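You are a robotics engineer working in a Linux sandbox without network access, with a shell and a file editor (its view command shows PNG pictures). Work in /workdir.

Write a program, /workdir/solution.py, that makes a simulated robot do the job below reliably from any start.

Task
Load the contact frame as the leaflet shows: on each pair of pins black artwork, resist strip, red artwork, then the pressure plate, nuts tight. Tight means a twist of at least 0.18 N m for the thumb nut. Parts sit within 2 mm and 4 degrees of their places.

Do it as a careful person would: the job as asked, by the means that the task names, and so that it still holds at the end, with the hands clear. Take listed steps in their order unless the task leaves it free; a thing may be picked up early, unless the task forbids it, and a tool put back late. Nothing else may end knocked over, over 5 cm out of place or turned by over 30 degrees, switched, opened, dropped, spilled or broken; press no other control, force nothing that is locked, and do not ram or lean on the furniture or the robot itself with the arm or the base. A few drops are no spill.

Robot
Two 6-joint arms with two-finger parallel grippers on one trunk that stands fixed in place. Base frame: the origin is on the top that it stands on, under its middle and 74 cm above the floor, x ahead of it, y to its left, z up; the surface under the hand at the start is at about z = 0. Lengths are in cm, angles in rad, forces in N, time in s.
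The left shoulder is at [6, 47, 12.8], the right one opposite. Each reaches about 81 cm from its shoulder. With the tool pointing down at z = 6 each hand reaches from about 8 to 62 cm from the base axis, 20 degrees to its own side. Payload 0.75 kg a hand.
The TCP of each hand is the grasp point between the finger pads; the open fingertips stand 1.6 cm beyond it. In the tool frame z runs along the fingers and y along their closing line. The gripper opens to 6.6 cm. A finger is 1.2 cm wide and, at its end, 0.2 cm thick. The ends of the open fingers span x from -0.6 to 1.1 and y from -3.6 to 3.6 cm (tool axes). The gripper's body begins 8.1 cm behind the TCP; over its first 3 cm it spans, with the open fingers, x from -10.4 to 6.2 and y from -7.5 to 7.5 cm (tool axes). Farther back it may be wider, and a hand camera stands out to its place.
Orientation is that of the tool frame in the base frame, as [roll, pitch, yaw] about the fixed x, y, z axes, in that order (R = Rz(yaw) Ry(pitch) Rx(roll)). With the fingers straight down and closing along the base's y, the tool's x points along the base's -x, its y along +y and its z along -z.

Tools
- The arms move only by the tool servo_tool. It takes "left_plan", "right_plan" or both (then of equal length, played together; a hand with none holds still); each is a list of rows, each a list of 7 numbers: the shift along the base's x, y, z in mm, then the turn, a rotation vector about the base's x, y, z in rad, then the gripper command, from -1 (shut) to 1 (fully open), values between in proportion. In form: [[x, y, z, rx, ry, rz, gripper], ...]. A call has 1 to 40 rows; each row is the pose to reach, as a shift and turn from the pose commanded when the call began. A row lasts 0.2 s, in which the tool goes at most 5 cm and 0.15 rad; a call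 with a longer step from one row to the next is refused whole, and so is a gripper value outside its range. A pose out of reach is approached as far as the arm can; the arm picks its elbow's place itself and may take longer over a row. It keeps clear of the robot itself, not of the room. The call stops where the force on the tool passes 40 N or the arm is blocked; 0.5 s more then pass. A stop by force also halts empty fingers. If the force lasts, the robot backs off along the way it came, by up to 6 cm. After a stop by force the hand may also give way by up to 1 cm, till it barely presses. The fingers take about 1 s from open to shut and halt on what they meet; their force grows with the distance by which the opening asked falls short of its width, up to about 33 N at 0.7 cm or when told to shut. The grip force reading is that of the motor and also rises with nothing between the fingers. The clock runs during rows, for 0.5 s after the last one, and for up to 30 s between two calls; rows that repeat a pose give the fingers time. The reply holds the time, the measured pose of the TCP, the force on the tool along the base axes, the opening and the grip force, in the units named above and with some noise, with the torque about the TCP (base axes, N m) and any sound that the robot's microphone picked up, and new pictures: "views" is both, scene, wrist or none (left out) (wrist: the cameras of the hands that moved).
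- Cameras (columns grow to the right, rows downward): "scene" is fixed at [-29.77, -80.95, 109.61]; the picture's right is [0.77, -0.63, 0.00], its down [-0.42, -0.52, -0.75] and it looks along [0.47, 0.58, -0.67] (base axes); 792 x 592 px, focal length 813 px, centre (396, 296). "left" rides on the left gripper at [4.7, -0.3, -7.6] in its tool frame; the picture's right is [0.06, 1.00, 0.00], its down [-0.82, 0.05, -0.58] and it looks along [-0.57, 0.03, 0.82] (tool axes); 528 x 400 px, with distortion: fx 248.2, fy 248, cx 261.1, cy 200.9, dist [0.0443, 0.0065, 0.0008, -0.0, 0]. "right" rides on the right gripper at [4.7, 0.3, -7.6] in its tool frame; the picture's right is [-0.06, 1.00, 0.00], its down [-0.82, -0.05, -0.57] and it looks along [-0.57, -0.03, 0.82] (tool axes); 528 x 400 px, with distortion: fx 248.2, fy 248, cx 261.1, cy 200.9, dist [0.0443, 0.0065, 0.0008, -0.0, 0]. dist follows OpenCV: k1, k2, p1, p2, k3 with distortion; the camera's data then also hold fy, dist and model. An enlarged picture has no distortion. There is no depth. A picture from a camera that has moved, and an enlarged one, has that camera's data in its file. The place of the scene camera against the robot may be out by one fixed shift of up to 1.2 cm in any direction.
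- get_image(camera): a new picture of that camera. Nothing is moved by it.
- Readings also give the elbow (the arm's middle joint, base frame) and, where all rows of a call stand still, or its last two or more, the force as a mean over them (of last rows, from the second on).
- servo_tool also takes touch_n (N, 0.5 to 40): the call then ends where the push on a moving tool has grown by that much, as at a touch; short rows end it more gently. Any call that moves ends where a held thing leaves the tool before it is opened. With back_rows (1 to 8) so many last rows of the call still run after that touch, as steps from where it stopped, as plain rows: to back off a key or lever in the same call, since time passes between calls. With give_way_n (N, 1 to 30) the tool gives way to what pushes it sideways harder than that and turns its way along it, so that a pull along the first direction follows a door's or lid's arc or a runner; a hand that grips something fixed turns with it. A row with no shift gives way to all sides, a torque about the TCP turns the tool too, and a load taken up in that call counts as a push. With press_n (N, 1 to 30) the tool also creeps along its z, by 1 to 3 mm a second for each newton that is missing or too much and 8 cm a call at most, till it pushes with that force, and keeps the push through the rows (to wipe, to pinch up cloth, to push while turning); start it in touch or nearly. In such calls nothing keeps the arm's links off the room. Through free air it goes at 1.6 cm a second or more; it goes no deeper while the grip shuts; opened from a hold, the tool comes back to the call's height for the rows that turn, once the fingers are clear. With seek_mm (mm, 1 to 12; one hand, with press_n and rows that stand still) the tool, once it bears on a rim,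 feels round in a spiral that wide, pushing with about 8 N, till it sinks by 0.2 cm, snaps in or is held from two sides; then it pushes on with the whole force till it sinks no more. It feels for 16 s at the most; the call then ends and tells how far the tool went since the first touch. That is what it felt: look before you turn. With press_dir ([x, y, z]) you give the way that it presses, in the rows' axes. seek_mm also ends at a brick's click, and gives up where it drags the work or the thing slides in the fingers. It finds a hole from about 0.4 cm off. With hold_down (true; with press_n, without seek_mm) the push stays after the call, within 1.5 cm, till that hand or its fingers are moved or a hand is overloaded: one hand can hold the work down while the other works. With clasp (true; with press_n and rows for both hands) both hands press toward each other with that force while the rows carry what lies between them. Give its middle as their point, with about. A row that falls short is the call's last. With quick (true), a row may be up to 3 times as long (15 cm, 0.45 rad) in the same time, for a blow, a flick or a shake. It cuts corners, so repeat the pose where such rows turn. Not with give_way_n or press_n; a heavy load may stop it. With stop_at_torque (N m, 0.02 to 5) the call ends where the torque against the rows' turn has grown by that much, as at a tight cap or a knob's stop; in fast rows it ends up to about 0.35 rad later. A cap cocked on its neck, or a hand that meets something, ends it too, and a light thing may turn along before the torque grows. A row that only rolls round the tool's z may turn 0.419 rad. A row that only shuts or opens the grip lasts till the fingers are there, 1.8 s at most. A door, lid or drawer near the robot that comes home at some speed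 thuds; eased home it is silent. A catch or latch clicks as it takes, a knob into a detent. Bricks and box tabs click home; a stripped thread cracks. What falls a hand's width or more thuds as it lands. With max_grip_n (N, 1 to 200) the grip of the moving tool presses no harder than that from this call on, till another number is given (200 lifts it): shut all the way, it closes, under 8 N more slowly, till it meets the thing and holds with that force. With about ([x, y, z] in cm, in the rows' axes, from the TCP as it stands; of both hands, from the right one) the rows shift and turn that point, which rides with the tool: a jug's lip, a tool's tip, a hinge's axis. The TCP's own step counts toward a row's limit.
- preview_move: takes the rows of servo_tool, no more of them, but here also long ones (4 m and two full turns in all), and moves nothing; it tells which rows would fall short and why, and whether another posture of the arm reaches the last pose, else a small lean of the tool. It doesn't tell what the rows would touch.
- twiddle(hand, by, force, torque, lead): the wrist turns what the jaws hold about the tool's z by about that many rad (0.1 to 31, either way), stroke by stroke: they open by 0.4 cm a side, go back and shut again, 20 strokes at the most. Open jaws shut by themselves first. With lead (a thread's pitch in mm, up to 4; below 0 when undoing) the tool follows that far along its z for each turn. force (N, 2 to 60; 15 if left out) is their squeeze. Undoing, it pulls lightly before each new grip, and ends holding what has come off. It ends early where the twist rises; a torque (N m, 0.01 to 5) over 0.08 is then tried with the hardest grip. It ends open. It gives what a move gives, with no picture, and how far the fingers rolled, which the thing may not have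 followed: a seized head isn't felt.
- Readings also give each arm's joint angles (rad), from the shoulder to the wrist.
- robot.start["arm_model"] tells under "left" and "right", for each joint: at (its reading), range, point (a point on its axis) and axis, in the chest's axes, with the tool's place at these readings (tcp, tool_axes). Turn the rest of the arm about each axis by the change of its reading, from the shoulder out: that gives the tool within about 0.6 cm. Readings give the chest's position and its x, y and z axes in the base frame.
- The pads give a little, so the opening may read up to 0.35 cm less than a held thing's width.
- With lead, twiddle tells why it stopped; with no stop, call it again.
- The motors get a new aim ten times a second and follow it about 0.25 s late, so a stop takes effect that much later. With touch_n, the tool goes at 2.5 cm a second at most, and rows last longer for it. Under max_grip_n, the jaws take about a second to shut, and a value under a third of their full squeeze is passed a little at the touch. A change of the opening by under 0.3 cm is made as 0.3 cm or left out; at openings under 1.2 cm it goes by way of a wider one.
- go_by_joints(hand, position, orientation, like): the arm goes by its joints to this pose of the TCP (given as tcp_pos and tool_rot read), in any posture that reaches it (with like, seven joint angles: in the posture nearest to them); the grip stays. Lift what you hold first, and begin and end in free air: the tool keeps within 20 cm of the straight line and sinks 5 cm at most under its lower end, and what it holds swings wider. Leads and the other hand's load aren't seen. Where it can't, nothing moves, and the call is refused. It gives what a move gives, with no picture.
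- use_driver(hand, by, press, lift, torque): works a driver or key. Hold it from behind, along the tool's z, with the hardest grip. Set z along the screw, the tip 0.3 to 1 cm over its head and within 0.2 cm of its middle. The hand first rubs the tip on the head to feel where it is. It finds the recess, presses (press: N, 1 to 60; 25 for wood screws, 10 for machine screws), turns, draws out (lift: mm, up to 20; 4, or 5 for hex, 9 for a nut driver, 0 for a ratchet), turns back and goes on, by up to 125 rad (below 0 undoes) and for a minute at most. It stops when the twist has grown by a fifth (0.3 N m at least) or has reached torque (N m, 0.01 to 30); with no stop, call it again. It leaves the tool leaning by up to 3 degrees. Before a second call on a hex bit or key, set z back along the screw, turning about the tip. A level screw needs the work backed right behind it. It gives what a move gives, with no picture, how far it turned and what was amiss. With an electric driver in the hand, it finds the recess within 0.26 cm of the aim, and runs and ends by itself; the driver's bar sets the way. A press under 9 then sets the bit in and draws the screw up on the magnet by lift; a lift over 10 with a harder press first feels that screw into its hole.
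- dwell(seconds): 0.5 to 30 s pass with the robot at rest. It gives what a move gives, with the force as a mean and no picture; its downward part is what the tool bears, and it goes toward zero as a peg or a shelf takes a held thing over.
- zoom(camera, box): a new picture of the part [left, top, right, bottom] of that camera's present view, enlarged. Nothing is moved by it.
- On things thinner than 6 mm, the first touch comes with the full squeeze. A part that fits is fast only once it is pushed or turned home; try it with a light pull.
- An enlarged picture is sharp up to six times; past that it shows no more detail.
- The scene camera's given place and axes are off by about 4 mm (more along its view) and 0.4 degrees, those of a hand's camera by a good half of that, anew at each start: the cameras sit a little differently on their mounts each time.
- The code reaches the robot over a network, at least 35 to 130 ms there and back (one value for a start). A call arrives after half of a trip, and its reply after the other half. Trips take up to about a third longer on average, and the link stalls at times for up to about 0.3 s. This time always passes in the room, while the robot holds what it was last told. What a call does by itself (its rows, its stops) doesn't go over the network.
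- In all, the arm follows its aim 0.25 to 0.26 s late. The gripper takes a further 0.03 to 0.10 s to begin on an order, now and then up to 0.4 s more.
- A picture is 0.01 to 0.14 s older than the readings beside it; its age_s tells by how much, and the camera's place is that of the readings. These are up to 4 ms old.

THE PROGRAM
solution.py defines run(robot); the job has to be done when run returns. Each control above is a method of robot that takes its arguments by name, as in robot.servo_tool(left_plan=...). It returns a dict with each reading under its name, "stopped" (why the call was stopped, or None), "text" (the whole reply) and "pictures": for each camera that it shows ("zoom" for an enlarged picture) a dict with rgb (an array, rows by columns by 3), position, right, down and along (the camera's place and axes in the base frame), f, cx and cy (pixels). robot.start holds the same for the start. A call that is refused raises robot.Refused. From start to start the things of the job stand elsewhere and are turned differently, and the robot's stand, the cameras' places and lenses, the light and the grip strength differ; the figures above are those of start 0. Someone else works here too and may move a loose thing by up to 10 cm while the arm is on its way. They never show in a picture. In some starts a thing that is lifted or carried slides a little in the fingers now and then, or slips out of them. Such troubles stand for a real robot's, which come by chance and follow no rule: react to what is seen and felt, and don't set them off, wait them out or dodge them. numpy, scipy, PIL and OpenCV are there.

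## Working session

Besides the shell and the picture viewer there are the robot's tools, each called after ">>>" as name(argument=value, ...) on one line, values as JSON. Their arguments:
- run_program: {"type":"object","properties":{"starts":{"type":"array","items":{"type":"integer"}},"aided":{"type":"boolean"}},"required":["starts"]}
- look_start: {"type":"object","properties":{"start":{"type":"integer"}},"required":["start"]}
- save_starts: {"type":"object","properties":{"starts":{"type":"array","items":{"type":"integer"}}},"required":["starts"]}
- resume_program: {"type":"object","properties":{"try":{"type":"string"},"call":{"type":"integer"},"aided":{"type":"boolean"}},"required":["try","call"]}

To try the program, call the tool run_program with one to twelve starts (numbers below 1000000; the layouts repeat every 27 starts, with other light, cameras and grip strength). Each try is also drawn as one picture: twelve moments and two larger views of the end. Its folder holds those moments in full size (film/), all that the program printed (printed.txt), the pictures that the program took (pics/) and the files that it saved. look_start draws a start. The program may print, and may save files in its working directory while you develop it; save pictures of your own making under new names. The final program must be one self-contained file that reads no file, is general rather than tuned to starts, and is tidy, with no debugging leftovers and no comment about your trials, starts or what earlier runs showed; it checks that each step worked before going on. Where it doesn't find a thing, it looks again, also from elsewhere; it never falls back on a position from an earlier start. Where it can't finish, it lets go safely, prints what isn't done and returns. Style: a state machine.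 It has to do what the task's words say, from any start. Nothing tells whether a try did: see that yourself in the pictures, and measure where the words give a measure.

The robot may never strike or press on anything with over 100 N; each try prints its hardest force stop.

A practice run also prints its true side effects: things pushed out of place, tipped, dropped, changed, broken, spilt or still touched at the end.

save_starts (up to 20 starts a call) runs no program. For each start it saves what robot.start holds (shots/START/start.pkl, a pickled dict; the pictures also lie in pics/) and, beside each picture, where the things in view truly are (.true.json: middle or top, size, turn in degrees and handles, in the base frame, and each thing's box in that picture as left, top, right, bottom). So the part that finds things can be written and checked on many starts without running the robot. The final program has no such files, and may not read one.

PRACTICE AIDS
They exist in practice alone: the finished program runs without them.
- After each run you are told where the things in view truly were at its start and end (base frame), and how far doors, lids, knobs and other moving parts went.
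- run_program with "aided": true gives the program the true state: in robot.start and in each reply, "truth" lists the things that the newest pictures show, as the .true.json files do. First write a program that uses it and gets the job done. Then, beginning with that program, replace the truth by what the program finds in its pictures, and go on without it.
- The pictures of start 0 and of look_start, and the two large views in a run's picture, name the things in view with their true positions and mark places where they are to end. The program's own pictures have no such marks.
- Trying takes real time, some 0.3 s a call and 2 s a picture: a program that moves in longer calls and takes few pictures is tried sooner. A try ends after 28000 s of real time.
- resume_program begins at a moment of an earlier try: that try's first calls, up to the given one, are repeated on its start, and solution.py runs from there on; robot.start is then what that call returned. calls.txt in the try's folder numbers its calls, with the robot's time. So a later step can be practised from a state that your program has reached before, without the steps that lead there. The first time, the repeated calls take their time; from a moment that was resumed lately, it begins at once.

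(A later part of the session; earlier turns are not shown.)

```bash
cd /workdir && sed -n 1,372p src/60_hand.py
```

```text
# ---------------------------------------------------------------------------
# What a hand can do at the bench
# ---------------------------------------------------------------------------

NUT_IN_HAND = np.array([0.05, 0.0, 1.62])   # the point of the fingers that a nut is turned about
STROKE = 2.65                               # the wrist rolls from this angle to its opposite
SEATING_TWIST, TIGHT_TWIST = 0.12, 0.18     # N m
AMPLE_TWIST, MOST_TWIST = 0.26, 0.42        # what is aimed at, and what is not to be passed
TWIST_DOUBT = 0.05                          # what the wrist's friction may add to a reading


@dataclass
class Choice:
    """A pose that the hand could take, with its cost and what it stands for."""
    cost: float
    T: np.ndarray
    meaning: object = None


class Hand(Arm):
    def __init__(self, robot, side, bench):
        super().__init__(robot, side)
        self.bench = bench
        self.load = None    # the thing that it holds, with its pose in tool axes
        self.variety = 0.0  # how far it strays from the cheapest pose, so as not to repeat what has failed
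        self.random = np.random.default_rng(0)

    @property
    def calibrated(self):
        return len(self.calibration.sightings) >= 5

    def park(self):
        """Goes to its own side. From an outstretched arm, a straight move might bend the elbow the wrong way."""
        outstretched = self.q[2] < 0.6 and self.tool[2, 3] > 2 * TRAVEL_HEIGHT
        (self.swing if outstretched else self.travel)(fingertips_at(np.r_[self.chain.shoulder[:2] + (26, 0), 22], 0.0))

    # ----- choosing poses

    def rated(self, choices, opening, part=None):
        """The choices that the arm can reach and leave again, the cheapest first."""
        rated = []
        for choice in choices:
            postures = [self.posture(T) for T in (choice.T, shift(z=3) @ choice.T)]
            if all(q is not None for q in postures) and self.posture(self.raised(choice.T)) is not None:
                cost = choice.cost + self.variety * self.random.random() + max(map(self.chain.strain, postures))
                cost += self.bench.crowding(choice.T, opening, part) if cost < np.inf else 0.0
                cost += 3 * sum(norm(pose_gap(choice.T, T) / (3, 3, 3, 0.3, 0.3, 0.6)) < 1 for T in self.shunned)
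                rated += [Choice(cost, choice.T, choice.meaning)] if cost < np.inf else []
        return sorted(rated, key=lambda choice: choice.cost)

    def first_allowed(self, choices):
        return next((choice for choice in choices[:50] if self.may_travel(choice.T)), None)

    def grasps(self, part):
        """Ways to take a part; each stands for the tool's pose in the part's axes."""
        kind, choices = part.kind, []
        for (rank, (back, lean)), tilt, angle in product(enumerate(kind.holds), kind.tilts, kind.turns):
            over = turn(Z_AXIS, angle) @ shift(-back)
            drop = kind.width / 2 * np.sin(abs(tilt) * DEG)
            room = (part.T @ over)[2, 3]
            if not tilt or room > 1:
                hold = (over @ shift(z=max(kind.tips - drop, -room)) @ turn(X_AXIS, tilt * DEG)
                        @ fingertips_at(np.zeros(3), 0.0, lean * DEG))
                choices.append(Choice(0.6 * rank + abs(tilt) / 8, part.T @ hold, hold))
        return self.rated(choices, kind.opening, part)

    def viewpoints(self, point, distances, leans, headings=ANY_WAY[::2]):
        """Poses from which the camera has a point in view, at these distances and leans (degrees)."""
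        return self.rated([Choice(abs(lean - 15) / 15, self.view_pose(point, distance, heading, lean * DEG))
                           for distance, lean, heading in product(distances, leans, headings)], FULL_OPENING)

    # ----- seeing

    def see(self):
        return self.mask_load(self.look())

    def mask_load(self, view):
        view.blockers = [solid.placed(inv(self.calibration.mount)) for solid in self.load.solids] if self.load else []
        return view

    def fit(self, view, thing, T, freedom, reach):
        """Fits a thing expected at T in the camera, with an enlarged picture if it is small."""
        views = [view]
        if thing.kind.round:
            views.append(self.zoom(view, apply(T, thing.shape.edges(inv(T)[:3, 3]).at)))
        offsets = product(*[(-1.5 * reach, 0, 1.5 * reach) if play >= reach else (0,) for play in freedom[:3]])
        return best_fit(views, thing.shape, T, freedom, reach, [shift(*offset) for offset in offsets if any(offset)])

    def sight(self, thing, freedom, reach, view=None, support=0.55):
        """Checks that a thing is about where it is believed to be, and returns the fit."""
        kind, view = thing.kind, view or self.see()
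        fit = self.fit(view, thing, inv(self.camera) @ thing.T, freedom, reach)
        plain = fit.support > 0.8 or kind.round or kind is FRAME
        if not (fit.confirms(0.02 if kind is FRAME else 0.15, support)
                and (plain or colour_of(view, thing.shape, fit.T) is kind.colour)):
            raise NotSeen(thing)
        return fit

    def track(self, part, closeness=1.0):
        """Corrects the pose of a loose part; closeness scales how far off it may be."""
        fit = self.sight(part, closeness * np.array(part.kind.play), 0.15 + 0.55 * closeness, support=0.6)
        T = at_rest(part.kind, self.camera, fit)
        if apply(T, part.kind.marks)[:, 2].min() < -0.6:
            raise NotSeen(part)
        part.T = T

    def views_of(self, point, distance, leans, count=1, headings=ANY_WAY[::2]):
        """Goes to so many views of a point, each from another side, and yields them."""
        choices = self.viewpoints(point, (distance,), leans, headings)
        for _ in range(count):
            choice = self.first_allowed(choices)
            if choice is None:
                return
            choices = [other for other in choices if abs(wrap(yaw_of(other.T) - yaw_of(choice.T))) > 1.3]
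            self.grip = self.grip if self.load else 1.0
            self.travel(choice.T)
            yield self.see()

    def lookouts(self, near, area, looks):
        """Goes to high views, first so many of a place and then of the area round it, and yields them."""
        grid = [area + (x, y, 0) for x, y in product((-17, 0, 17), (-24, 0, 24))]
        grid = sorted((point for point in grid if norm(point - near) > 5), key=lambda point: norm(point - near))
        for point, count in [(near, looks)] + [(point, 1) for point in grid] + [(point, 3) for point in grid]:
            for view in self.views_of(point, 32, (15, 30, -5, -25), count):
                yield view, self.camera

    def track_frame(self, view, play, reach):
        """Corrects the pose of the frame, which lies flat but may have slid by about play."""
        frame = self.bench.frame
        frame.T = flat_pose(*frame.at[:2], 0.0, yaw_of(frame.T))
        frame.T = self.camera @ self.sight(frame, (play, play, 0.04, 0.0015, 0.0015, play / 12), reach, view).T

    def sight_frame(self):
        """Corrects the frame's pose from a view above it."""
        self.track_frame(next(self.views_of(self.bench.frame.at + 3 * Z_AXIS, 22, (15, 0)), None), 0.7, 0.7)

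    def views_of_seat(self, seat):
        """Views of a seat from several sides; a small part's height shows only at a slant."""
        distance, leans = (17, (-5, -15)) if seat.kind.round else (22 if seat.kind is PLATE else 17, (15, 0))
        return self.views_of(self.bench.seated(seat).at + Z_AXIS, distance, leans, 3)

    def sees_seated(self, seat, rest, view):
        """Whether a view shows the seat's part in its place, or no more than rest above it."""
        part, kind = self.bench.seated(seat), seat.kind
        freedom = (0.05, 0.05, 0.3, 0.02, 0.02, 0.001) if kind.round else (0.3, 0.3, 0.3, 0.02, 0.03, 0.05)
        try:
            fit = self.sight(Thing(kind, shift(z=rest) @ part.T, part.shape), freedom, 0.4, view, kind.support - 0.17)
        except NotSeen:
            return False
        if kind is RESIST and is_partly_dark(view, part.shape, fit.T):   # these are the black artwork's edges
            return False
        found = self.camera @ fit.T
        gaps = apply(found, kind.marks) - apply(part.T, kind.marks)
        return bool(np.abs(gaps[:, :2]).max() < 0.25 and tilt_of(found) < 6 * DEG
                    and -0.4 < gaps[:, 2].max() < rest + 0.35)

    def calibrate(self, thing, count, leans):
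        """Learns the arm's true kinematics from views of a thing, each chosen to teach the most."""
        model, aim = self.calibration, thing.at + 2 * Z_AXIS
        choices = [choice for choice in self.viewpoints(aim, (16, 22, 30), leans)
                   if self.bench.is_surveyed_under(choice.T)]
        for _ in range(count + 4):
            if len(model.sightings) >= count:
                break
            for choice in choices:
                expected = inv(choice.T @ model.mount) @ thing.T
                choice.meaning = (-model.gain(self.posture(choice.T), expected) if model.sightings
                                  else choice.cost - norm(expected[:3, 3]))
            choice = self.first_allowed(sorted(choices, key=lambda choice: choice.meaning))
            if choice is None:
                break
            self.travel(choice.T)
            self.learn_from(thing)
            choices = [other for other in choices if other is not choice and self.posture(other.T) is not None]
        if not self.calibrated:
            raise NotSeen(thing)

    def learn_from(self, thing):
        view, T = self.see(), inv(self.camera) @ thing.T
        doubt = self.calibration.doubt(self.q, T)[:3].max()
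        if doubt > 0.15:
            fits = Overhead(view, self.camera, thing.at, thing.kind.size + 2 + 3 * doubt).find(thing, shown=0.3)
            T = min((fit.T for fit in fits), key=lambda found: norm((found - T)[:3, 3]), default=T)
        fit = self.fit(view, thing, T, (2, 2, 2, 0.15, 0.15, 1), 0.5)
        if fit.confirms(0.3):
            self.calibration.learn(self.q, fit, thing.T)

    # ----- taking and putting

    def holds(self, kind):
        return -0.45 < self.opening - kind.width < 0.45

    def take_hold(self, part, hold):
        """Shuts the fingers on a part, with the tool at pose hold in the part's axes. Returns its pose in tool axes."""
        kind = part.kind
        over = kind.height - kind.tips + 0.8
        self.grip = 2 * kind.opening / FULL_OPENING - 1
        self.travel(self.raised(shift(z=over) @ part.T @ hold))
        self.track(part)
        self.go(shift(z=over) @ part.T @ hold)
        self.track(part, 0.25)
        grasp = part.T @ hold
        grazes = apply(grasp, hand_outline(kind.opening)[0])[:, 2].min() < 0.2
        try:
            self.settle(shift(z=over - 0.4) @ grasp, sideways=0.15, vertical=0.5)
            self.settle(grasp, sideways=0.15, vertical=0.2, touching=grazes)
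        except Stopped:
            self.shunned.append(grasp)
            raise
        in_hand = inv(self.tool) @ part.T
        in_hand[1, 3] = 0.0
        self.set_fingers(0, kind.force)
        if not self.holds(kind):
            self.shunned.append(grasp)
            raise Trouble(f"the fingers closed to {self.opening} cm on the {kind.name}")
        self.bench.forget(part)
        return in_hand

    def pick(self, part, hold):
        """Takes a part and lifts it clear."""
        self.load = Thing(part.kind, self.take_hold(part, hold), HeldPin() if part.kind is PIN else None)
        if part.at[2] == Berth.top:
            self.bench.note(Thing(BERTH, shift(z=-Berth.top) @ part.T))
        for height in (0.6, 1.6, 3.0):
            self.go(shift(z=height) @ self.bench.drawn_clear(part) @ hold, touching=height < 2)
        self.measure(0.4)

    def drag(self, part, hold, way):
        """Takes hold of a part, slides it this way with whatever it stands in, and lets go."""
        self.take_hold(part, hold)
        self.go(pose(way) @ self.tool, touching=True)
        self.set_fingers(part.kind.opening)
        self.go(self.lifted(self.tool, 3))

    def slide(self, part, length):
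        """Presses the shut fingers onto a strip near its leading end, and slides it along its length."""
        bench, way, choices = self.bench, length * part.T[:3, 0] * (1, 1, 0), []
        for aside, heading, lean in product((0, -1.2, 1.2), ANY_WAY[::2], (0, 20)):
            x, y, z = apply(part.T, (np.sign(length) * 3.5, aside, part.kind.height))
            T = fingertips_at((x, y, max(z, Frame.base)), heading, lean * DEG)
            path = [pose(share * way) @ T for share in np.linspace(0, 1, 9)]
            gap, end = min(bench.gap_to_posts(P, 0.0, part) for P in path), self.posture(shift(z=-1) @ path[-1])
            if gap > 0.3 and end is not None:
                room = bench.gaps(np.vstack([apply(P, hand_outline(0.0)[0]) for P in path]), but=bench.frame).min()
                cost = abs(aside) / 2 + 1 / gap + 0.5 / max(room, 0.2) + self.chain.strain(end)
                choices.append(Choice(cost, shift(z=1.2) @ T))
        choice = self.first_allowed(self.rated(choices, 0.0, part))
        if choice is None:
            raise Trouble(f"the {part.kind.name} at {part.at.round(1)} cannot be reached")
        self.set_fingers(0, part.kind.force)
        self.travel(choice.T)
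        self.settle(choice.T, sideways=0.3, vertical=0.2)
        for depth in np.arange(2, 10) * 0.5:
            pressed, before = shift(z=-depth) @ choice.T, self.tool[2, 3]
            self.go(pressed, touching=True)
            if self.tool[2, 3] > before - 0.15:
                break
        self.go(pose(way) @ pressed, touching=True)
        self.go(self.lifted(self.tool, 3), touching=True)

    def measure(self, reach=0.3):
        """Finds how the load sits between the fingers, and returns the picture."""
        load, view = self.load, self.look()
        if not self.holds(load.kind):
            raise Trouble(f"the {load.kind.name} has left the fingers")
        T = inv(self.calibration.mount) @ load.T
        views = [copy.copy(view)]
        freedom = (0.2, 0.1, 0.1, 0.03, 0.06, 0.03)
        if load.kind.round:
            views.append(self.zoom(view, apply(T, load.shape.edges(inv(T)[:3, 3]).at)))
            freedom = (0.1, 0.1, 0.04, 0.04, 0.04, 0.001)
            for each in views:
                each.free = np.ones_like(each.free)
        pads = inv(load.T) @ shift(z=1.2)
        slips = [pads @ shift(x, 0, z) @ turn(Y_AXIS, angle * DEG) @ inv(pads)
                 for x, z, angle in product((-0.5, 0, 0.5), (0, 0.5), (-12, -5, 0, 5, 12))]
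        fit = best_fit(views, load.shape, T, freedom, reach, slips, sure=0.58 if load.kind is PIN else 0.8)
        if fit.support < 0.45:
            raise Trouble(f"the {load.kind.name} is not seen between the fingers")
        load.T = self.calibration.mount @ fit.T
        return self.mask_load(view)

    def best_turn(self, T, height):
        """The cheapest of the equivalent turns with which the load can be brought to a height over T."""
        kind = self.load.kind
        turns = [turn(Z_AXIS, angle) for angle in kind.turns]
        choices = [Choice(0.0, T @ shift(z=height) @ each @ inv(self.load.T), each) for each in turns]
        return self.first_allowed(self.rated(choices, kind.width + 1.2))

    def release(self):
        self.set_fingers(self.load.kind.width + 1.2)
        self.load = None
        self.go(self.lifted(self.tool, 3))

    def set_down(self, T):
        """Lays the load on the bench at pose T."""
        def goal(height):
            return shift(z=height) @ T @ inv(self.load.T)
        kind, low = self.load.kind, max(0.08, 0.08 - apply(inv(self.load.T), FINGERTIP)[2])
        self.travel(goal(low + 2))
        self.measure()
        self.settle(goal(low + 0.8), sideways=0.2, vertical=0.2)
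        self.dip(1.0, FINGERTIP)
        self.release()
        self.bench.note(Thing(kind, T))

    def insert(self, seat):
        """Brings the load onto its hole, pins or studs, and lets go only once it has gone in."""
        frame, load, kind = self.bench.frame, self.load, seat.kind
        choice = self.best_turn(frame.T @ shift(*seat.at), seat.let_go)
        if choice is None:
            raise BadHold(f"the {kind.name} cannot be brought to its place as it is held")

        def goal(height):
            return frame.T @ shift(*seat.at) @ shift(z=height) @ choice.meaning @ inv(load.T)

        def height_over_entry():
            marks = apply(load.T, kind.marks)
            return (apply(self.tool, marks) - apply(goal(seat.entry), marks))[:, 2]

        self.travel(goal(seat.entry + 6))
        self.track_frame(self.measure(), 0.3, 0.5)
        bearing = self.random.uniform(0, 2 * np.pi)
        for attempt in range(6):
            self.go(goal(seat.entry + 0.7), touching=attempt > 0)
            self.track_frame(self.measure(), 0.05, 0.25)
            marks = apply(load.T, kind.marks)
            middle = marks.mean(0)
            slope = self.dip_slope(middle)
            aside = rot(Z_AXIS * (bearing + 2.4 * attempt)) @ X_AXIS * 0.04 * max(attempt - 1, 0)
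            lead = pose(0.22 * slope / slope[2] * (1, 1, 0) + aside)
            self.settle(lead @ goal(seat.entry + 0.2), marks, 0.07, 0.1)
            self.dip(height_over_entry().mean() + (0.8 if kind.round else 0.55), middle)
            if height_over_entry().max() > -0.35:
                self.dip(height_over_entry().mean() + 0.8, middle, wiggle=0.05)
            if not kind.round:
                self.measure()
            if height_over_entry().max() < -0.25 and self.miss(goal(0.0), apply(load.T, kind.marks))[0] < 0.6:
                break
        else:
            raise BadHold(f"the {kind.name} does not go into its place")
        height = seat.entry + height_over_entry().mean()
        while height > seat.let_go + 0.01:
            height = max(height - 0.6, seat.let_go)
            self.go(goal(height), touching=True)
        self.release()

    # ----- screwing

    def over_nut(self, nut, height=0.0, roll=None):
        """The upright tool pose that grips a nut, at the wrist's present roll or at this one."""
        def upright(heading):
            R = hand_axes(heading)
            return pose(nut.at + (0, 0, NUT.tips + height) - R @ NUT_IN_HAND, R)
        if roll is None:
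            return upright(yaw_of(self.tool) + np.pi)
        q = self.posture(upright(0.0))
        if q is None:
            raise Trouble(f"the thumb nut at {nut.at.round(1)} cannot be reached from above")
        return upright((roll - q[5]) * self.chain.forward(q)[1][5, 2])

    def knurl(self, view, nut):
        """How the ribs of the gripped nut are turned against the hand, up to a whole number of ribs."""
        angles = np.arange(8 * Nut.ribs) * np.pi / 4 / Nut.ribs
        rim = np.c_[1.26 * np.cos(angles), 1.26 * np.sin(angles), np.full(len(angles), Nut.top)]
        close = self.zoom(view, apply(nut.T, rim))
        close.free[:] = 1
        nut.T = fit_shape([close], nut.shape, nut.T, (0.1, 0.1, 0.1, 0.005, 0.005, 0.001), 0.25).T
        green = close.sample(close.pixels(apply(nut.T, rim))[None])[0, :, 1]
        return np.angle(green @ np.exp(1j * Nut.ribs * angles)) / Nut.ribs

    def tighten(self, nut):
```

```bash
cd /workdir && cat src/70_job.py; cat src/50_bench.py
```

```text
# ---------------------------------------------------------------------------
# The job, as a state machine
# ---------------------------------------------------------------------------


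class State(Enum):
    START = auto()
    FIND_FRAME = auto()
    CALIBRATE = auto()
    SURVEY = auto()
    NEXT_STEP = auto()
    FIND_PART = auto()
    PICK = auto()
    DRAW_HOLDER = auto()
    SLIDE_OUT = auto()
    LAY_DOWN = auto()
    PLACE = auto()
    CHECK = auto()
    SCREW = auto()
    INSPECT = auto()
    RECOVER = auto()
    GIVE_UP = auto()
    LEAVE = auto()
    DONE = auto()


class Job:
    TROUBLES_PER_STEP = 10
    SLIDES_PER_STEP = 3     # how often a strip may be slid out of a tight spot
    AWKWARD = 3.5           # the cost above which a grasp is left to the other hand

    def __init__(self, robot):
        self.robot, self.bench = robot, Bench()
        self.main, self.helper = (Hand(robot, side, self.bench) for side in ("left", "right"))
        self.hand = self.main           # the hand that is at work; the other one is parked
        self.seat = None                # the seat that is being filled
        self.part = None                # the loose part that is meant for it
        self.last_seen = None           # where a part that has gone missing was
        self.frame_known = False
        self.draws_left = 2             # how often the pin holder may still be drawn out by 2 cm
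        self.slides_left = self.SLIDES_PER_STEP
        first, second = self.bench.seats[-2:]
        # A nut tightened alone would tip the plate, so the first is only run down before the second is tight.
        self.screwing = [(first, 0.07)] + [(seat, None) for seat in (second, first, second, first, second)]
        self.trouble, self.troubles = None, 0
        self.faults = []

    def run(self):
        state = State.START
        while state is not State.DONE:
            try:
                state = getattr(self, state.name.lower())()
            except Exception as trouble:    # whatever it was, the hand has to get clear of the work
                print(f"{state.name}: {trouble}")
                self.trouble, self.troubles = trouble, self.troubles + 1
                state = {State.GIVE_UP: State.LEAVE, State.LEAVE: State.DONE}.get(state, State.RECOVER)
                if state is State.RECOVER and self.troubles > self.TROUBLES_PER_STEP:
                    state = State.GIVE_UP
        self.report()

    # ----- helpers

    def use(self, hand):
        if hand is not self.hand:
            self.hand.park()
            self.hand = hand
        return hand

    def from_shoulder(self, thing):
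        return norm((thing.at - self.main.chain.shoulder)[:2])

    def from_seat(self, thing):
        return norm((thing.at - self.bench.seated(self.seat).at)[:2])

    def scene_view(self):
        view = View(self.robot.get_image(camera="scene")["pictures"]["scene"])
        return view, view.read_pose

    def take_stock(self, view, camera, doubt=0.0):
        """Notes whatever a view shows of the things that are lacking."""
        bench = self.bench
        overhead = Overhead(view, camera, bench.frame.at, 40, askew=self.troubles > 0)
        if self.troubles and not doubt:     # a trouble may have shifted the frame
            for fit in overhead.find(bench.frame)[:1]:
                found = at_rest(FRAME, camera, fit)
                if norm(pose_gap(bench.frame.T, found) * (1, 1, 0, 0, 0, 10)) > 0.5:
                    bench.frame.T = found
        finds = [thing for kind in bench.lacking() for thing in overhead.things(kind, bench.needed(kind))]
        for thing in finds:
            thing.spread += doubt
        bench.note_finds(finds)

    def search(self, kinds, near, looks):
        """Looks over the bench, from near a place outward, till none of these kinds is lacking."""
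        for k, sight in enumerate(self.use(self.main).lookouts(near, self.bench.frame.at, looks)):
            self.take_stock(*sight)
            if k % 6 == 5:
                self.take_stock(*self.scene_view(), doubt=1.0)
            if not set(kinds) & set(self.bench.lacking()):
                break

    # ----- states

    def start(self):
        self.helper.park()
        self.main.park()
        return State.FIND_FRAME

    def find_frame(self):
        frame, middle = self.bench.frame, np.array([32.0, 0.0, 0.0])
        near = frame.at if self.main.calibrated else middle + (0, 15, 0)
        views = self.use(self.main).lookouts(near, middle, 3)
        for view, camera in views if self.main.calibrated else chain([self.scene_view()], views):
            fits = Overhead(view, camera, middle, 42).find(frame, shown=0.3 if self.hand.load else 0.5)
            if fits:
                frame.T = at_rest(FRAME, camera, fits[0])
                self.frame_known = True
                return State.NEXT_STEP if self.main.calibrated else State.CALIBRATE
        raise Trouble("the contact frame is nowhere to be seen")

    def calibrate(self):
        self.main.calibrate(self.bench.frame, 10, leans=(-25, -8, 10, 28))
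        self.helper.calibration.adopt_origin(self.main.calibration)
        return State.SURVEY

    def survey(self):
        """Looks for everything once, beginning with the far side, where the leaflet stands in the hand's way."""
        middle = self.bench.frame.at
        for view in self.main.views_of(middle + (20, 0, 0), 32, (15, 30), headings=[np.pi]):
            self.take_stock(view, self.main.camera)
        self.search(self.bench.lacking(), middle, 1)
        return State.NEXT_STEP

    def next_step(self):
        self.main.variety = self.helper.variety = 0.4 * max(self.troubles - 1, 0)
        if self.hand.load:
            return State.PLACE if self.hand is self.main else State.LAY_DOWN
        self.seat = next((seat for seat in self.bench.seats if not seat.filled), None)
        if self.seat:
            return State.FIND_PART
        return State.SCREW if self.screwing else State.INSPECT

    def find_part(self):
        kind = self.seat.kind
        if self.last_seen is not None or not self.bench.loose(kind):
            self.search([kind], self.bench.frame.at if self.last_seen is None else self.last_seen, 3)
            self.last_seen = None
            if self.seat.tried and kind in self.bench.lacking(np.inf):
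                return State.CHECK
        if not self.bench.loose(kind):
            raise Trouble(f"no {kind.name} is to be seen")
        self.part = min(self.bench.loose(kind), key=self.from_shoulder if kind is PIN else self.from_seat)
        return State.PICK

    def pick(self):
        """The main hand takes the part; where that is awkward or impossible, the helper does."""
        part, hand = self.part, self.use(self.main)
        grasp = hand.first_allowed(hand.grasps(part))
        cramped = part.kind is PIN and self.from_shoulder(part) < 16 and (grasp is None or self.troubles)
        if cramped and self.draws_left and len(self.bench.loose(PIN)) > 1:
            return State.DRAW_HOLDER
        awkward = grasp is None or grasp.cost > self.AWKWARD
        by_frame = norm(part.at - self.bench.frame.at) < 17
        stuck = grasp is None or self.troubles > (0 if awkward else 3)
        if part.kind in STRIPS and by_frame and stuck and self.slides_left:
            return State.SLIDE_OUT
        if awkward:
            other = next(iter(self.helper.grasps(part)), None)
            if other and (grasp is None or other.cost + 1 < grasp.cost):
                hand = self.use(self.helper)
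                if not hand.calibrated:
                    hand.calibrate(part, 7, leans=(-8, 10, 28, 40))
                grasp = hand.first_allowed(hand.grasps(part))
        if grasp is None:
            raise Trouble(f"the {part.kind.name} at {part.at.round(1)} cannot be reached")
        self.use(hand).pick(part, grasp.meaning)
        self.part = None
        return State.NEXT_STEP

    def draw_holder(self):
        """Draws the holder away from the arm's own base by another pin, to make room round the one that is wanted."""
        hand, bench = self.main, self.bench
        way = 2 * unit((self.part.at - hand.chain.shoulder) * (1, 1, 0))
        self.draws_left -= 1
        for pin in sorted(bench.loose(PIN), key=lambda pin: norm(pin.at - self.part.at))[1:]:
            grasp = hand.first_allowed(hand.grasps(pin))
            if grasp:
                hand.drag(pin, grasp.meaning, way)
                break
        bench.doubt(self.part)
        self.last_seen, self.part, self.troubles = self.part.at * (1, 1, 0), None, 0
        return State.NEXT_STEP

    def slide_out(self):
        """Slides a strip that has fallen on or against the frame till one end of it stands free."""
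        part, hand = self.part, self.main
        self.bench.doubt(part)
        self.slides_left -= 1

        def room_at_end(length):
            end = [(share * length, y, 0.5) for share, y in product((1.4, 1.8), (-3.5, 0, 3.5))]
            return self.bench.gaps(apply(part.T, end)).min()

        length = max((-8, 8), key=room_at_end)
        hand.slide(part, length)
        self.last_seen, self.part, self.troubles = apply(part.T, (length, 0, 0)) * (1, 1, 0), None, 1
        return State.NEXT_STEP

    def lay_down(self):
        """The hand at work lays its load where the main hand can take it with ease."""
        hand, kind = self.hand, self.hand.load.kind
        for T in self.bench.free_places(kind, hand.tool[:3, 3]):
            choice = hand.best_turn(T, 0.5)
            if choice and choice.cost < self.AWKWARD and any(
                    grasp.cost < self.AWKWARD - 1 for grasp in self.main.grasps(Thing(kind, T))):
                hand.set_down(T @ choice.meaning)
                self.troubles += 1
                return State.NEXT_STEP
        raise Trouble(f"there is no place to lay the {kind.name} down")

    def place(self):
        self.main.insert(self.seat)
        return State.CHECK

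    def check(self):
        """Looks whether the part has come to sit in its place; in doubt, also from other sides."""
        seat, hand = self.seat, self.main
        place = self.bench.seated(seat).at
        rest = seat.let_go if seat.kind is NUT else 0.0
        seat.tried = True
        if not any(hand.sees_seated(seat, rest, view) for view in chain([hand.see()], hand.views_of_seat(seat))):
            self.last_seen = place if self.last_seen is None else self.last_seen
            raise Trouble(f"the {seat.kind.name} is not in its place")
        seat.filled, self.last_seen, self.troubles, self.slides_left = True, None, 0, self.SLIDES_PER_STEP
        return State.NEXT_STEP

    def screw(self):
        """Works on the nuts in turn, till both are amply tight and the one tried last has hardly moved."""
        self.main.sight_frame()
        stroke = self.main.screw(*self.screwing[0])
        tight = all(seat.twist > AMPLE_TWIST for seat in self.bench.seats[-2:])
        self.screwing = [] if tight and stroke < 1.0 and len(self.screwing) <= 3 else self.screwing[1:]
        self.troubles = 0
        return State.NEXT_STEP

    def inspect(self):
        """A last look at the plate and at both nuts on it."""
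        hand = self.main
        hand.sight_frame()
        for seat in self.bench.seats[-3:]:
            if not any(hand.sees_seated(seat, 0.0, view) for view in hand.views_of_seat(seat)):
                self.faults.append(f"the {seat.kind.name} is not seen seated at the end")
        return State.LEAVE

    def recover(self):
        """Gets the hand clear, and drops every belief that the trouble has put in doubt."""
        hand, trouble, at_seat = self.hand, self.trouble, False
        hand.call("dwell", seconds=1.0)
        if hand.load and not hand.holds(hand.load.kind):
            self.last_seen, hand.load = (hand.tool @ hand.load.T)[:3, 3] * (1, 1, 0), None
            at_seat = hand is self.main and norm((self.bench.seated(self.seat).at - self.last_seen)[:2]) < 2
        if not hand.load and hand.grip == -1:
            hand.set_fingers(min(hand.opening + 1.5, FULL_OPENING))
        if apply(hand.tool, FINGERTIP)[2] < TRAVEL_HEIGHT - 3:
            hand.go(hand.lifted(hand.tool, 3), touching=True)
        if self.part:
            self.last_seen = self.part.at * (1, 1, 0)
            self.bench.doubt(self.part)
            self.part = None
        if isinstance(trouble, NotSeen) and trouble.thing is self.bench.frame:
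            self.frame_known = False
        if not self.frame_known:
            return State.FIND_FRAME if self.main.calibrated else State.START
        if not self.main.calibrated:
            return State.CALIBRATE
        if isinstance(trouble, BadHold) and hand.load and hand.load.kind is not PIN:
            return State.LAY_DOWN
        return State.CHECK if at_seat else State.NEXT_STEP

    def give_up(self):
        hand = self.hand
        if hand.load:
            for T in self.bench.free_places(hand.load.kind, hand.tool[:3, 3]):
                choice = hand.best_turn(T, 0.5)
                if choice:
                    hand.set_down(T @ choice.meaning)
                    break
        return State.LEAVE

    def leave(self):
        self.hand.park()
        return State.DONE

    def report(self):
        seats = self.bench.seats
        left = [f"a {seat.kind.name} is not in its place" for seat in seats if not seat.filled]
        left += [f"a thumb nut was felt to hold only {seat.twist:.2f} N m"
                 for seat in seats[-2:] if seat.filled and seat.twist < TIGHT_TWIST]
        left = list(dict.fromkeys(left + self.faults))
        print("Not done: " + "; ".join(left) + "." if left else "The contact frame is loaded and its nuts are tight.")


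def run(robot):
    Job(robot).run()
# ---------------------------------------------------------------------------
# What is known about the bench
# ---------------------------------------------------------------------------


def hand_outline(opening):
    """Points on the fingers and on the gripper's body, in tool axes."""
    fingers = [(x, side * (opening / 2 + out), z) for side in (-1, 1)
               for z, out, xs in ((1.62, 0.3, (-0.3, 1.0)), (1.05, 0.5, (-0.4, 1.1)), (0.3, 0.8, (-0.5, 1.3)),
                                  (-1.0, 1.4, (-0.7, 1.7)), (-2.5, 2.0, (-1.0, 2.1)), (-4.0, 2.7, (-1.2, 2.6)),
                                  (-5.5, 2.9, (-1.0, 2.2))) for x in xs]
    body = [(x, side * y, z) for side in (-1, 1)
            for x, y, z in ((2.5, 7.5, -8.1), (-2.5, 7.5, -8.1), (2.5, 4, -8.1), (-2.5, 4, -8.1), (6.2, 2.3, -7.6),
                            (-6.5, 2.5, -8.1), (-10.4, 2.5, -8.1), (-10.4, 0, -8.1), (-10.4, 2.5, -13))]
    return np.array(fingers), np.array(body)


def finger_gaps(points, opening):
    """Roughly how far each point (tool axes) is from the room that the fingers need to shut from this opening."""
    x, out, back = points[:, 0], np.abs(points[:, 1]) - opening / 2, 1.62 - points[:, 2]
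    sides = np.array([np.maximum(-0.3 - 0.16 * back - x, x - 1.0 - 0.28 * back),
                      np.maximum(-0.8 - out, 0.92 * (out - 0.3 - 0.42 * back)), -back])
    return np.linalg.norm(np.maximum(sides, 0), axis=0) + np.minimum(sides.max(0), 0)


class Bench:
    """The frame with its seats, and the things round it."""
    ROBOT = ([rod((0, 0), 5.5, (0, 7)), rod((0, 0), 2.5, (0, 60))]
             + [rod((6, y), radius, (0, top)) for y in (-47, 47) for radius, top in ((9, 1), (6, 9))])
    SURVEYED = 50.0     # farther than this from the frame, it isn't known what stands there

    def __init__(self):
        self.seats = seats_in_order()
        self.frame = Thing(FRAME, np.eye(4), Frame(self.seats))
        self.things = []
        self.failed = []    # finds that came to nothing

    def seated(self, seat):
        """The seat's part as it is meant to sit."""
        return Thing(seat.kind, self.frame.T @ shift(*seat.at), seat.shape)

    def loose(self, kind):
        return [thing for thing in self.things if thing.kind is kind]

    def needed(self, kind):
        """How many loose things of a kind there have to be."""
        return (kind in (LEAFLET, HOLDER)) + sum(seat.kind is kind and not seat.filled for seat in self.seats)

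    def lacking(self, spread=2.0):
        """The kinds of which too few are known with less than this spread."""
        kinds = dict.fromkeys([LEAFLET] + [seat.kind for seat in self.seats])
        return [kind for kind in kinds if sum(thing.spread < spread for thing in self.loose(kind)) < self.needed(kind)]

    def is_mistaken(self, thing):
        """Whether a find is really a part already seated, a bit of the frame, the holder or the leaflet's print."""
        on_frame = np.all(np.abs(apply(inv(self.frame.T), thing.at)[:2]) < Frame.half)
        if thing.kind.round and on_frame and thing.at[2] < Frame.base / 2:
            return True
        if thing.kind is BLACK and any(norm((holder.at - thing.at)[:2]) < 3 for holder in self.loose(HOLDER)):
            return True
        reach = 0.25 * thing.kind.size + 1.2
        for seat in self.seats:
            lookalike = seat.kind is thing.kind if seat.filled else (seat.kind, thing.kind) == (BLACK, RESIST)
            if lookalike and norm((self.seated(seat).at - thing.at)[:2]) < reach:
                return True
        places = [apply(inv(leaflet.T), thing.at) for leaflet in self.loose(LEAFLET)]
        return thing.kind is not LEAFLET and any(x > 0 and abs(y) < 21 + x / 2 for x, y, _ in places)

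    def note(self, thing):
        """Keeps a find, unless the same thing has been seen better before."""
        thing.spread += sum(map(thing.is_twin_of, self.failed))
        twins = list(filter(thing.is_twin_of, self.things))
        if all(thing.spread <= twin.spread for twin in twins):
            kept = [other for other in self.things if other not in twins] + [thing]
            self.things = [other for other in kept if not self.is_mistaken(other)]

    def note_finds(self, finds):
        """Notes what a view shows, and keeps no more things of a kind than there are: the surest."""
        for thing in finds:
            self.note(thing)
        for kind in {thing.kind for thing in finds}:
            for surplus in sorted(self.loose(kind), key=lambda thing: thing.spread)[self.needed(kind):]:
                self.forget(surplus)

    def forget(self, thing):
        self.things = [other for other in self.things if other is not thing]

    def doubt(self, part):
        """Drops a find, with the holder's other pins if it is a pin, and trusts later finds in its place less."""
        self.failed.append(part)
        self.things = [other for other in self.things
                       if other is not part and not (part.kind is PIN and other.kind in (PIN, HOLDER))]

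    def solids(self, but=None):
        return [solid for thing in self.things + [self.frame] if thing is not but for solid in thing.solids]

    def gaps(self, points, but=None):
        """How far each point is from the nearest known thing."""
        return np.min([solid.distance(points) for solid in self.solids(but) + self.ROBOT], axis=0)

    def gap_to_posts(self, T, opening, part):
        """How near the fingers of a hand at T come to a pin, stud or nut as they shut on a part."""
        posts = [solid for solid in self.solids(but=part) if solid.round]
        axes = [apply(inv(T) @ post.T, np.outer(np.linspace(-1, 1, 7), post.half[2] * Z_AXIS)) for post in posts]
        return min(finger_gaps(axis, opening).min() - post.half[0] - 0.1 for post, axis in zip(posts, axes))

    def crowding(self, T, opening, part=None):
        """A cost that grows as a hand at T comes near to things other than the part that it is to take.

        It is infinite where the hand would hit one.
        """
        fingers, body = (apply(T, points) for points in hand_outline(opening))
        gaps = self.gaps(np.vstack([fingers, body]), but=part)
        finger_gap, body_gap = gaps[:len(fingers)].min(), min(gaps[len(fingers):].min(), body[:, 2].min())
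        if part:
            finger_gap = min(finger_gap, self.gap_to_posts(T, opening, part))
        if finger_gap < -0.3 or body_gap < 1.0:
            return np.inf
        return 2 * max(0, 1 - finger_gap / 0.8) ** 2 + 4 * max(0, 1 - body_gap / 3) ** 2

    def is_surveyed_under(self, T):
        """Whether all of a hand at T is over the part of the bench that is known."""
        body = apply(T, hand_outline(FULL_OPENING)[1])
        return np.linalg.norm((body - self.frame.at)[:, :2], axis=1).max() < self.SURVEYED

    def drawn_clear(self, part):
        """A part's pose; for a strip between the beds, drawn out from under the strips that overhang them."""
        x, y, z = apply(inv(self.frame.T), part.at)
        between_beds = part.kind in STRIPS and abs(x) < 14 and abs(y) < 2.5 and z < Frame.top - 0.6
        return pose((np.sign(x) * 14 - x) * between_beds * self.frame.T[:3, 0]) @ part.T

    def free_places(self, kind, near):
        """Where a part could be laid: a strip on an empty berth, else any part on bare bench, the nearest first."""
        outline = kind.shape.edges(1000 * Z_AXIS).at[::4] * (1, 1, 0)
        if Berth.top in kind.rests:
            for berth in sorted(self.loose(BERTH), key=lambda berth: norm(berth.at - self.frame.at)):
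                if all(thing.kind is BERTH or norm((thing.at - berth.at)[:2]) > 6.5 for thing in self.things):
                    yield shift(z=Berth.top) @ berth.T
        spots = [self.frame.at[:2] + offset for offset in product(range(-16, 21, 2), range(-32, 33, 2))]
        for spot, yaw in product(sorted(spots, key=lambda spot: norm(spot - near[:2])),
                                 (0.0,) if kind.round else (np.pi / 2, 0.0)):
            T = flat_pose(*spot, 0.0, yaw)
            points = apply(T, outline)
            if points[:, 0].min() > 14 and self.gaps(points + 0.4 * Z_AXIS).min() > 2.5:
                yield T
```

```bash
cd /workdir && cat mk.sh; cat devlib.py | head -120; ls; cat trace.py | head -150
```

```text
#!/bin/bash
# usage: mk.sh [dev tail files]
cd /workdir
python3 - "$@" <<'P'
import glob,sys
parts=[open(f).read().strip('\n') for f in sorted(glob.glob('src/*.py'))+sys.argv[1:]]
open('solution.py','w').write('\n\n\n'.join(parts)+'\n')
P
python3 -c "import ast;ast.parse(open('solution.py').read())" && wc -l solution.py
# ---- development helpers (not in the final program)
import pickle, time, sys
np.set_printoptions(suppress=True,linewidth=200,precision=2)
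def draw(view,shape,T,im=None,col=(0,255,0),k=1):
    if im is None:
        im=view.rgb[:,:,::-1].copy(); im[...,0]=np.where(view.free>0,im[...,0],90)
        im=cv2.resize(im,None,fx=k,fy=k,interpolation=cv2.INTER_CUBIC)
    e=seen_edges(shape,inv(T)[:3,3]); px,n,sh=project_edges(view,e,T)
    for u in px[sh]: cv2.circle(im,tuple(np.rint(((u+.5)*k-.5)*16).astype(int)),10,col,-1,cv2.LINE_AA,4)
    return im
NSAVE=[0]
def save(im,tag):
    NSAVE[0]+=1; cv2.imwrite(f'd{NSAVE[0]:03d}_{tag}.jpg',im,[cv2.IMWRITE_JPEG_QUALITY,88])
def show(T): return '%s %s'%(T[:3,3],rot_vector(T[:3,:3])/DEG)
def extra(r): return [l for l in r['text'].split('\n') if l and not l.startswith(('left_','right_','chest','t:','left joints allow','right joints allow','truth'))]
cal1.pkl
cal1.py
cal2.py
cal3.py
cal4.py
cal5.py
cal6.py
cal7.py
cal8.py
cal9.py
cell0.py
ck.py
colstat.py
devlib.py
dv.py
e1.py
e10.py
e11.py
e12.py
e13.py
e14.py
e15.py
e16.py
e2.py
e3.py
e4.py
e5.py
e6.py
e7.py
e8.py
e9.py
ed.py
exphead.py
final_091.py
final_113.py
geomfit.py
k1.py
k2.py
keep2.pkl
kin.py
lay.py
lib.py
m.py
mk.sh
off.py
pc.py
pics
reach.py
rise.py
runs
s1.py
s2.py
s3.py
s4.py
s5.py
s6.py
sag.py
sag2.py
shots
slides.py
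sol_dev.py
solution.py
src
src_043
src_049
src_052
src_056
src_061
src_079
src_082
src_090
src_091
src_113
src_v1
src_v2
st.py
start0
t1.py
t2.py
t3.py
t4.py
t5.py
t6.py
t7.py
t_leaf.py
t_reach.py
t_slide.py
trace.py
tw.py
v
x_bad.py
x_drop.py
x_far.py
x_far2.py
x_leaf.py
x_look.py
x_prev.py
x_res.py
x_resume.py
x_start.py
x_t2.py
x_t3.py
x_t4.py
x_t5.py
x_t6.py
x_twist.py
# ---- tracing (development only)
LOG=open('log.txt','w',buffering=1); CALLS=[0]; DBG={'fits':True}
def log(*a): print('[%d]'%CALLS[0],*a,file=LOG)
class Counting:
    def __init__(s,r): s.r=r; s.start=r.start; s.Refused=r.Refused; s.t=0
    def __getattr__(s,n):
        f=getattr(s.r,n)
        def g(**k):
            CALLS[0]+=1; r=f(**k); s.t=r.get('t',s.t)
            if 'left_wrist_torque' in r: s.tq=r['left_wrist_torque'][2]
            if 'truth' in r: s.truth=r['truth']
            if n in('servo_tool','dwell'):
                x=[l for l in extra(r) if not l.startswith(('servo_tool','dwell'))]
                if r['stopped'] or any(w in r['text'] for w in('sound','thud','click','crack','reach','short')): log('REPLY',r['stopped'],[l for l in x if not l.startswith('stopped')])
            if n=='preview_move' and 'every row is in reach' not in r['text']: log('   preview',r['text'][:DBG.get('n',260)].replace('\n',' | '))
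            return r
        return g
_fit=fit_shape; INSEARCH=[0]
_best=best_fit
def best_fit(views,shape,T,freedom,reach,starts,**k):
    r=_best(views,shape,T,freedom,reach,starts,**k)
    if not INSEARCH[0]:
        im=draw(views[-1],shape,r.T); cv2.putText(im,'%d s%.2f v%.2f'%(CALLS[0],r.support,r.shown),(330,18),0,.55,(255,255,255),1,cv2.LINE_AA); save(im,type(shape).__name__)
        log('   fit d%03d'%NSAVE[0],type(shape).__name__,'s%.2f v%.2f d%.0f'%(r.support,r.shown,norm(T[:3,3])),show(inv(T)@r.T))
    return r
def wrapm(cls,name,fmt=None,search=False):
    f=getattr(cls,name)
    def g(s,*a,**k):
        INSEARCH[0]+=search
        try: r=f(s,*a,**k)
        except Exception as e:
            if fmt: log('  ',name,'RAISED',e)
            raise
        finally: INSEARCH[0]-=search
        if fmt:
            t=fmt(s,a,r)
            if t: log('  ',name,t)
        return r
    setattr(cls,name,g)
def th(t): return '%s(%.1f,%.1f,%.2f|%.0f)'%(t.kind.name,*t.at,yaw_of(t.T)/DEG)
def hl(T): z=T[:3,2]; return 'tips%s head%.0f lean%.0f'%(apply(T,FINGERTIP).round(1),wrap(yaw_of(T)+np.pi)/DEG,np.arcsin(T[2,0])/DEG)
wrapm(Overhead,'find',None,True); wrapm(Overhead,'things',lambda s,a,r:' '.join(th(t) for t in r),True)
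wrapm(Hand,'first_allowed',lambda s,a,r:a[0] and '%s n%d '%(s.side,len(a[0]))+('None' if r is None else 'k%d cost%.1f %s'%([c is r for c in a[0]].index(True),r.cost,hl(r.T))))
wrapm(Arm,'set_fingers',lambda s,a,r:'%s -> %s tips%s'%(a,r,apply(s.tool,FINGERTIP)))
wrapm(Arm,'dip',lambda s,a,r:'%.2f mark%s'%(a[0],apply(inv(s.bench.frame.T)@s.tool,apply(s.load.T,s.load.kind.marks) if s.load else FINGERTIP).round(2).tolist()))
wrapm(Arm,'settle',lambda s,a,r:'miss %.2f %.2f'%s.miss(*a[:2]))
wrapm(Arm,'roll',lambda s,a,r:s.grip==-1 and '%.2f q6 %.2f tw %.2f open %.2f %s'%(a[0],s.q[5],s.twist,s.opening,apply(s.tool,NUT_IN_HAND)))
def tyaw(s):
    t=[t for t in getattr(s.robot,'truth',[]) if t['name']=='thumb nut' and norm((np.array(t['centre'])-s.tool[:3,3])[:2])<4]
    return t and t[0]['yaw']
wrapm(Hand,'knurl',lambda s,a,r:'%.1f truth %s'%(r/DEG,tyaw(s)),True); wrapm(Hand,'tighten',lambda s,a,r:str(r))
wrapm(Hand,'sight',lambda s,a,r:('nut at %s'%(s.camera@r.T)[:3,3]) if a[0].kind is NUT else None)
_col=colour_of
def colour_of(view,shape,T):
    r=_col(view,shape,T)
    if r is None and isinstance(shape,(Nut,Leaflet,Frame)): log('   no colour',type(shape).__name__,T[:3,3])
    return r
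for st in State:
    if st is not State.DONE:
        def mk(n):
            f=getattr(Job,n)
            def g(s):
                if n!='next_step': log(n.upper(),'t=%.0f'%s.robot.t,s.hand.side,(s.seat.kind.name,s.seat.at) if s.seat else '',th(s.part) if s.part else '')
                if n=='recover':
                    log('TROUBLE',s.trouble)
                    if not isinstance(s.trouble,Trouble):
                        import traceback; tb=''.join(traceback.format_exception(type(s.trouble),s.trouble,s.trouble.__traceback__)); log('UNFORESEEN',tb); print('UNFORESEEN',tb[-100:])
                return f(s)
            setattr(Job,n,g)
        mk(st.name.lower())
wrapm(Hand,'sees_seated',lambda s,a,r:'' if r else 'NO')
def run(robot):
    t0=time.process_time(); j=Job(Counting(robot)); j.run(); print('cpu %.0f'%(time.process_time()-t0),[round(s.twist,2) for s in j.bench.seats[-2:]])
_col2=colour_of
def colour_of(view,shape,T):
    r=_col2(view,shape,T)
    if isinstance(shape,Pin):
        c=view.sample(view.pixels(apply(T,[(0,0,3.4)]))[None])[0,0]; log('   pin colour',r is BRIGHT,c.round(),np.percentile(view.rgb[::4,::4,0],90),'d%.0f'%norm(T[:3,3]))
    return r
_settle=Arm.settle; _go=Arm.go; INSET=[]
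def settle_(s,T,*a,**k):
    INSET.append([])
    try: return _settle(s,T,*a,**k)
    finally:
        L=INSET.pop()
        if len(L)>3 or sys.exc_info()[0]:
            for l in L: log('      go',l)
def go_(s,T,touching=False):
    _go(s,T,touching)
    if INSET: INSET[-1].append('%s dq%s lead%s q%s'%((apply(s.tool,FINGERTIP)-apply(T,FINGERTIP)).round(2),((s.q-s.posture(T))*1e3).round(1),((s.command-s.q)*1e3).round(1),s.q.round(2)))
Arm.settle=settle_; Arm.go=go_
def colvals(view,shape,T):
    edges = seen_edges(shape, inv(T)[:3, 3])
    edges = edges.only((edges.tone == edges.tone[0]).all(1) & (np.abs(edges.along[:, 2]) < 0.1))
    edges = edges.only(project_edges(view, edges, T)[2])
    if len(edges.at) == 0: return None
    pixels = view.pixels(apply(T, edges.at + 0.45 * edges.inward))
    return [int(v) for v in np.r_[np.median(view.sample(pixels[None])[0], axis=0),np.percentile(view.rgb[::4, ::4, 0], 90)]]
COL=open('col.txt','w',buffering=1)
_hf=Hand.fit
def hf(s,view,thing,*a):
    r=_hf(s,view,thing,*a)
    if thing.kind in (BLACK,RESIST,RED_FILM,PLATE): print(CALLS[0],thing.kind.name.split()[0],'%.2f %.2f'%(r.support,r.shown),colvals(view,thing.shape,r.T),_col(view,thing.shape,r.T) is thing.kind.colour,file=COL)
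    return r
Hand.fit=hf
_sf=Arm.set_fingers
def sf(s,opening,force=None):
    a=apply(s.tool,FINGERTIP); sd=s.slack.sides(s.q,s.command); r=_sf(s,opening,force); d=apply(s.tool,FINGERTIP)-a
    if opening==0 and abs(d[2])>0.12: log('   RISE',d,'sides',sd,'fric',(s.slack.values[6:12]*1e3).round(1))
    return r
Arm.set_fingers=sf
_cal=Hand.calibrate
def cal_(s,thing,*a,**k):
    try: return _cal(s,thing,*a,**k)
    finally:
        c=s.calibration; log('CALIBRATED',s.side,len(c.sightings),'gauge',s.bench.frame.at[:2]-(31,19),'%.1f'%(yaw_of(s.bench.frame.T)/DEG),'base',c.values[6:9],c.values[9:12]/DEG,'joints',c.values[:6]/DEG,'mount',c.values[12:15])
Hand.calibrate=cal_
```

```bash
cd /workdir && ls runs/118_start1052; grep -n -i "tighten\|stroke\|screw" runs/118_start1052/log.txt | tail -50
```

```text
calls.txt
col.txt
d001_Frame.jpg
d002_Frame.jpg
d003_Frame.jpg
d004_Frame.jpg
d005_Frame.jpg
d006_Frame.jpg
d007_Frame.jpg
d008_Frame.jpg
d009_Frame.jpg
d010_Frame.jpg
d011_Pin.jpg
d012_Pin.jpg
d013_HeldPin.jpg
d014_HeldPin.jpg
d015_Frame.jpg
d016_HeldPin.jpg
d017_Frame.jpg
d018_Pin.jpg
d019_Pin.jpg
d020_Pin.jpg
d021_HeldPin.jpg
d022_HeldPin.jpg
d023_Frame.jpg
d024_HeldPin.jpg
d025_Frame.jpg
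d026_Pin.jpg
d027_Pin.jpg
d028_Pin.jpg
d029_HeldPin.jpg
d030_HeldPin.jpg
d031_Frame.jpg
d032_HeldPin.jpg
d033_Frame.jpg
d034_Pin.jpg
d035_Pin.jpg
d036_Pin.jpg
d037_HeldPin.jpg
d038_HeldPin.jpg
d039_Frame.jpg
d040_HeldPin.jpg
d041_Frame.jpg
d042_Pin.jpg
d043_Strip.jpg
d044_Strip.jpg
d045_Strip.jpg
d046_Strip.jpg
d047_Frame.jpg
d048_Strip.jpg
d049_Frame.jpg
d050_Strip.jpg
d051_Strip.jpg
d052_Strip.jpg
d053_Strip.jpg
d054_Strip.jpg
d055_Strip.jpg
d056_Frame.jpg
d057_Strip.jpg
d058_Frame.jpg
d059_Strip.jpg
d060_Strip.jpg
d061_Strip.jpg
d062_Strip.jpg
d063_Strip.jpg
d064_Strip.jpg
d065_Frame.jpg
d066_Strip.jpg
d067_Frame.jpg
d068_Strip.jpg
d069_Strip.jpg
d070_Strip.jpg
d071_Strip.jpg
d072_Strip.jpg
d073_Strip.jpg
d074_Frame.jpg
d075_Strip.jpg
d076_Frame.jpg
d077_Strip.jpg
d078_Strip.jpg
d079_Strip.jpg
d080_Strip.jpg
d081_Strip.jpg
d082_Strip.jpg
d083_Frame.jpg
d084_Strip.jpg
d085_Frame.jpg
d086_Strip.jpg
d087_Strip.jpg
d088_Strip.jpg
d089_Strip.jpg
d090_Strip.jpg
d091_Strip.jpg
d092_Frame.jpg
d093_Strip.jpg
d094_Frame.jpg
d095_Strip.jpg
d096_Strip.jpg
d097_Plate.jpg
d098_Plate.jpg
d099_Plate.jpg
d100_Plate.jpg
d101_Plate.jpg
d102_Plate.jpg
d103_Plate.jpg
d104_Frame.jpg
d105_Plate.jpg
d106_Frame.jpg
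d107_Plate.jpg
d108_Plate.jpg
d109_Nut.jpg
d110_Nut.jpg
d111_Nut.jpg
d112_Nut.jpg
d113_Frame.jpg
d114_Nut.jpg
d115_Frame.jpg
d116_Nut.jpg
d117_Nut.jpg
d118_Nut.jpg
d119_Nut.jpg
d120_Nut.jpg
d121_Frame.jpg
d122_Nut.jpg
d123_Frame.jpg
d124_Nut.jpg
d125_Frame.jpg
d126_Nut.jpg
d127_Nut.jpg
d128_Nut.jpg
d129_Nut.jpg
d130_Nut.jpg
d131_Nut.jpg
d132_Nut.jpg
d133_Nut.jpg
d134_Frame.jpg
d135_Nut.jpg
d136_Nut.jpg
d137_Nut.jpg
d138_Nut.jpg
d139_Nut.jpg
d140_Nut.jpg
d141_Nut.jpg
d142_Nut.jpg
d143_Nut.jpg
d144_Nut.jpg
d145_Frame.jpg
d146_Nut.jpg
d147_Nut.jpg
d148_Nut.jpg
d149_Nut.jpg
d150_Frame.jpg
d151_Nut.jpg
d152_Nut.jpg
d153_Nut.jpg
d154_Frame.jpg
d155_Plate.jpg
d156_Nut.jpg
d157_Nut.jpg
film
film.png
log.txt
pics
printed.txt
solution.py
361:[565] SCREW t=544 left  
412:[634] SCREW t=708 left  
464:[708]    tighten None
478:[724]    tighten None
505:[752]    tighten 0.3308390753081881
507:[754] SCREW t=940 left  
527:[782]    tighten None
563:[819]    tighten 0.29969782954688073
584:[845]    tighten 0.3646211637639578
586:[847] SCREW t=1025 left  
604:[875]    tighten 0.2772423120182125
617:[892]    tighten 0.3749922283885294
```

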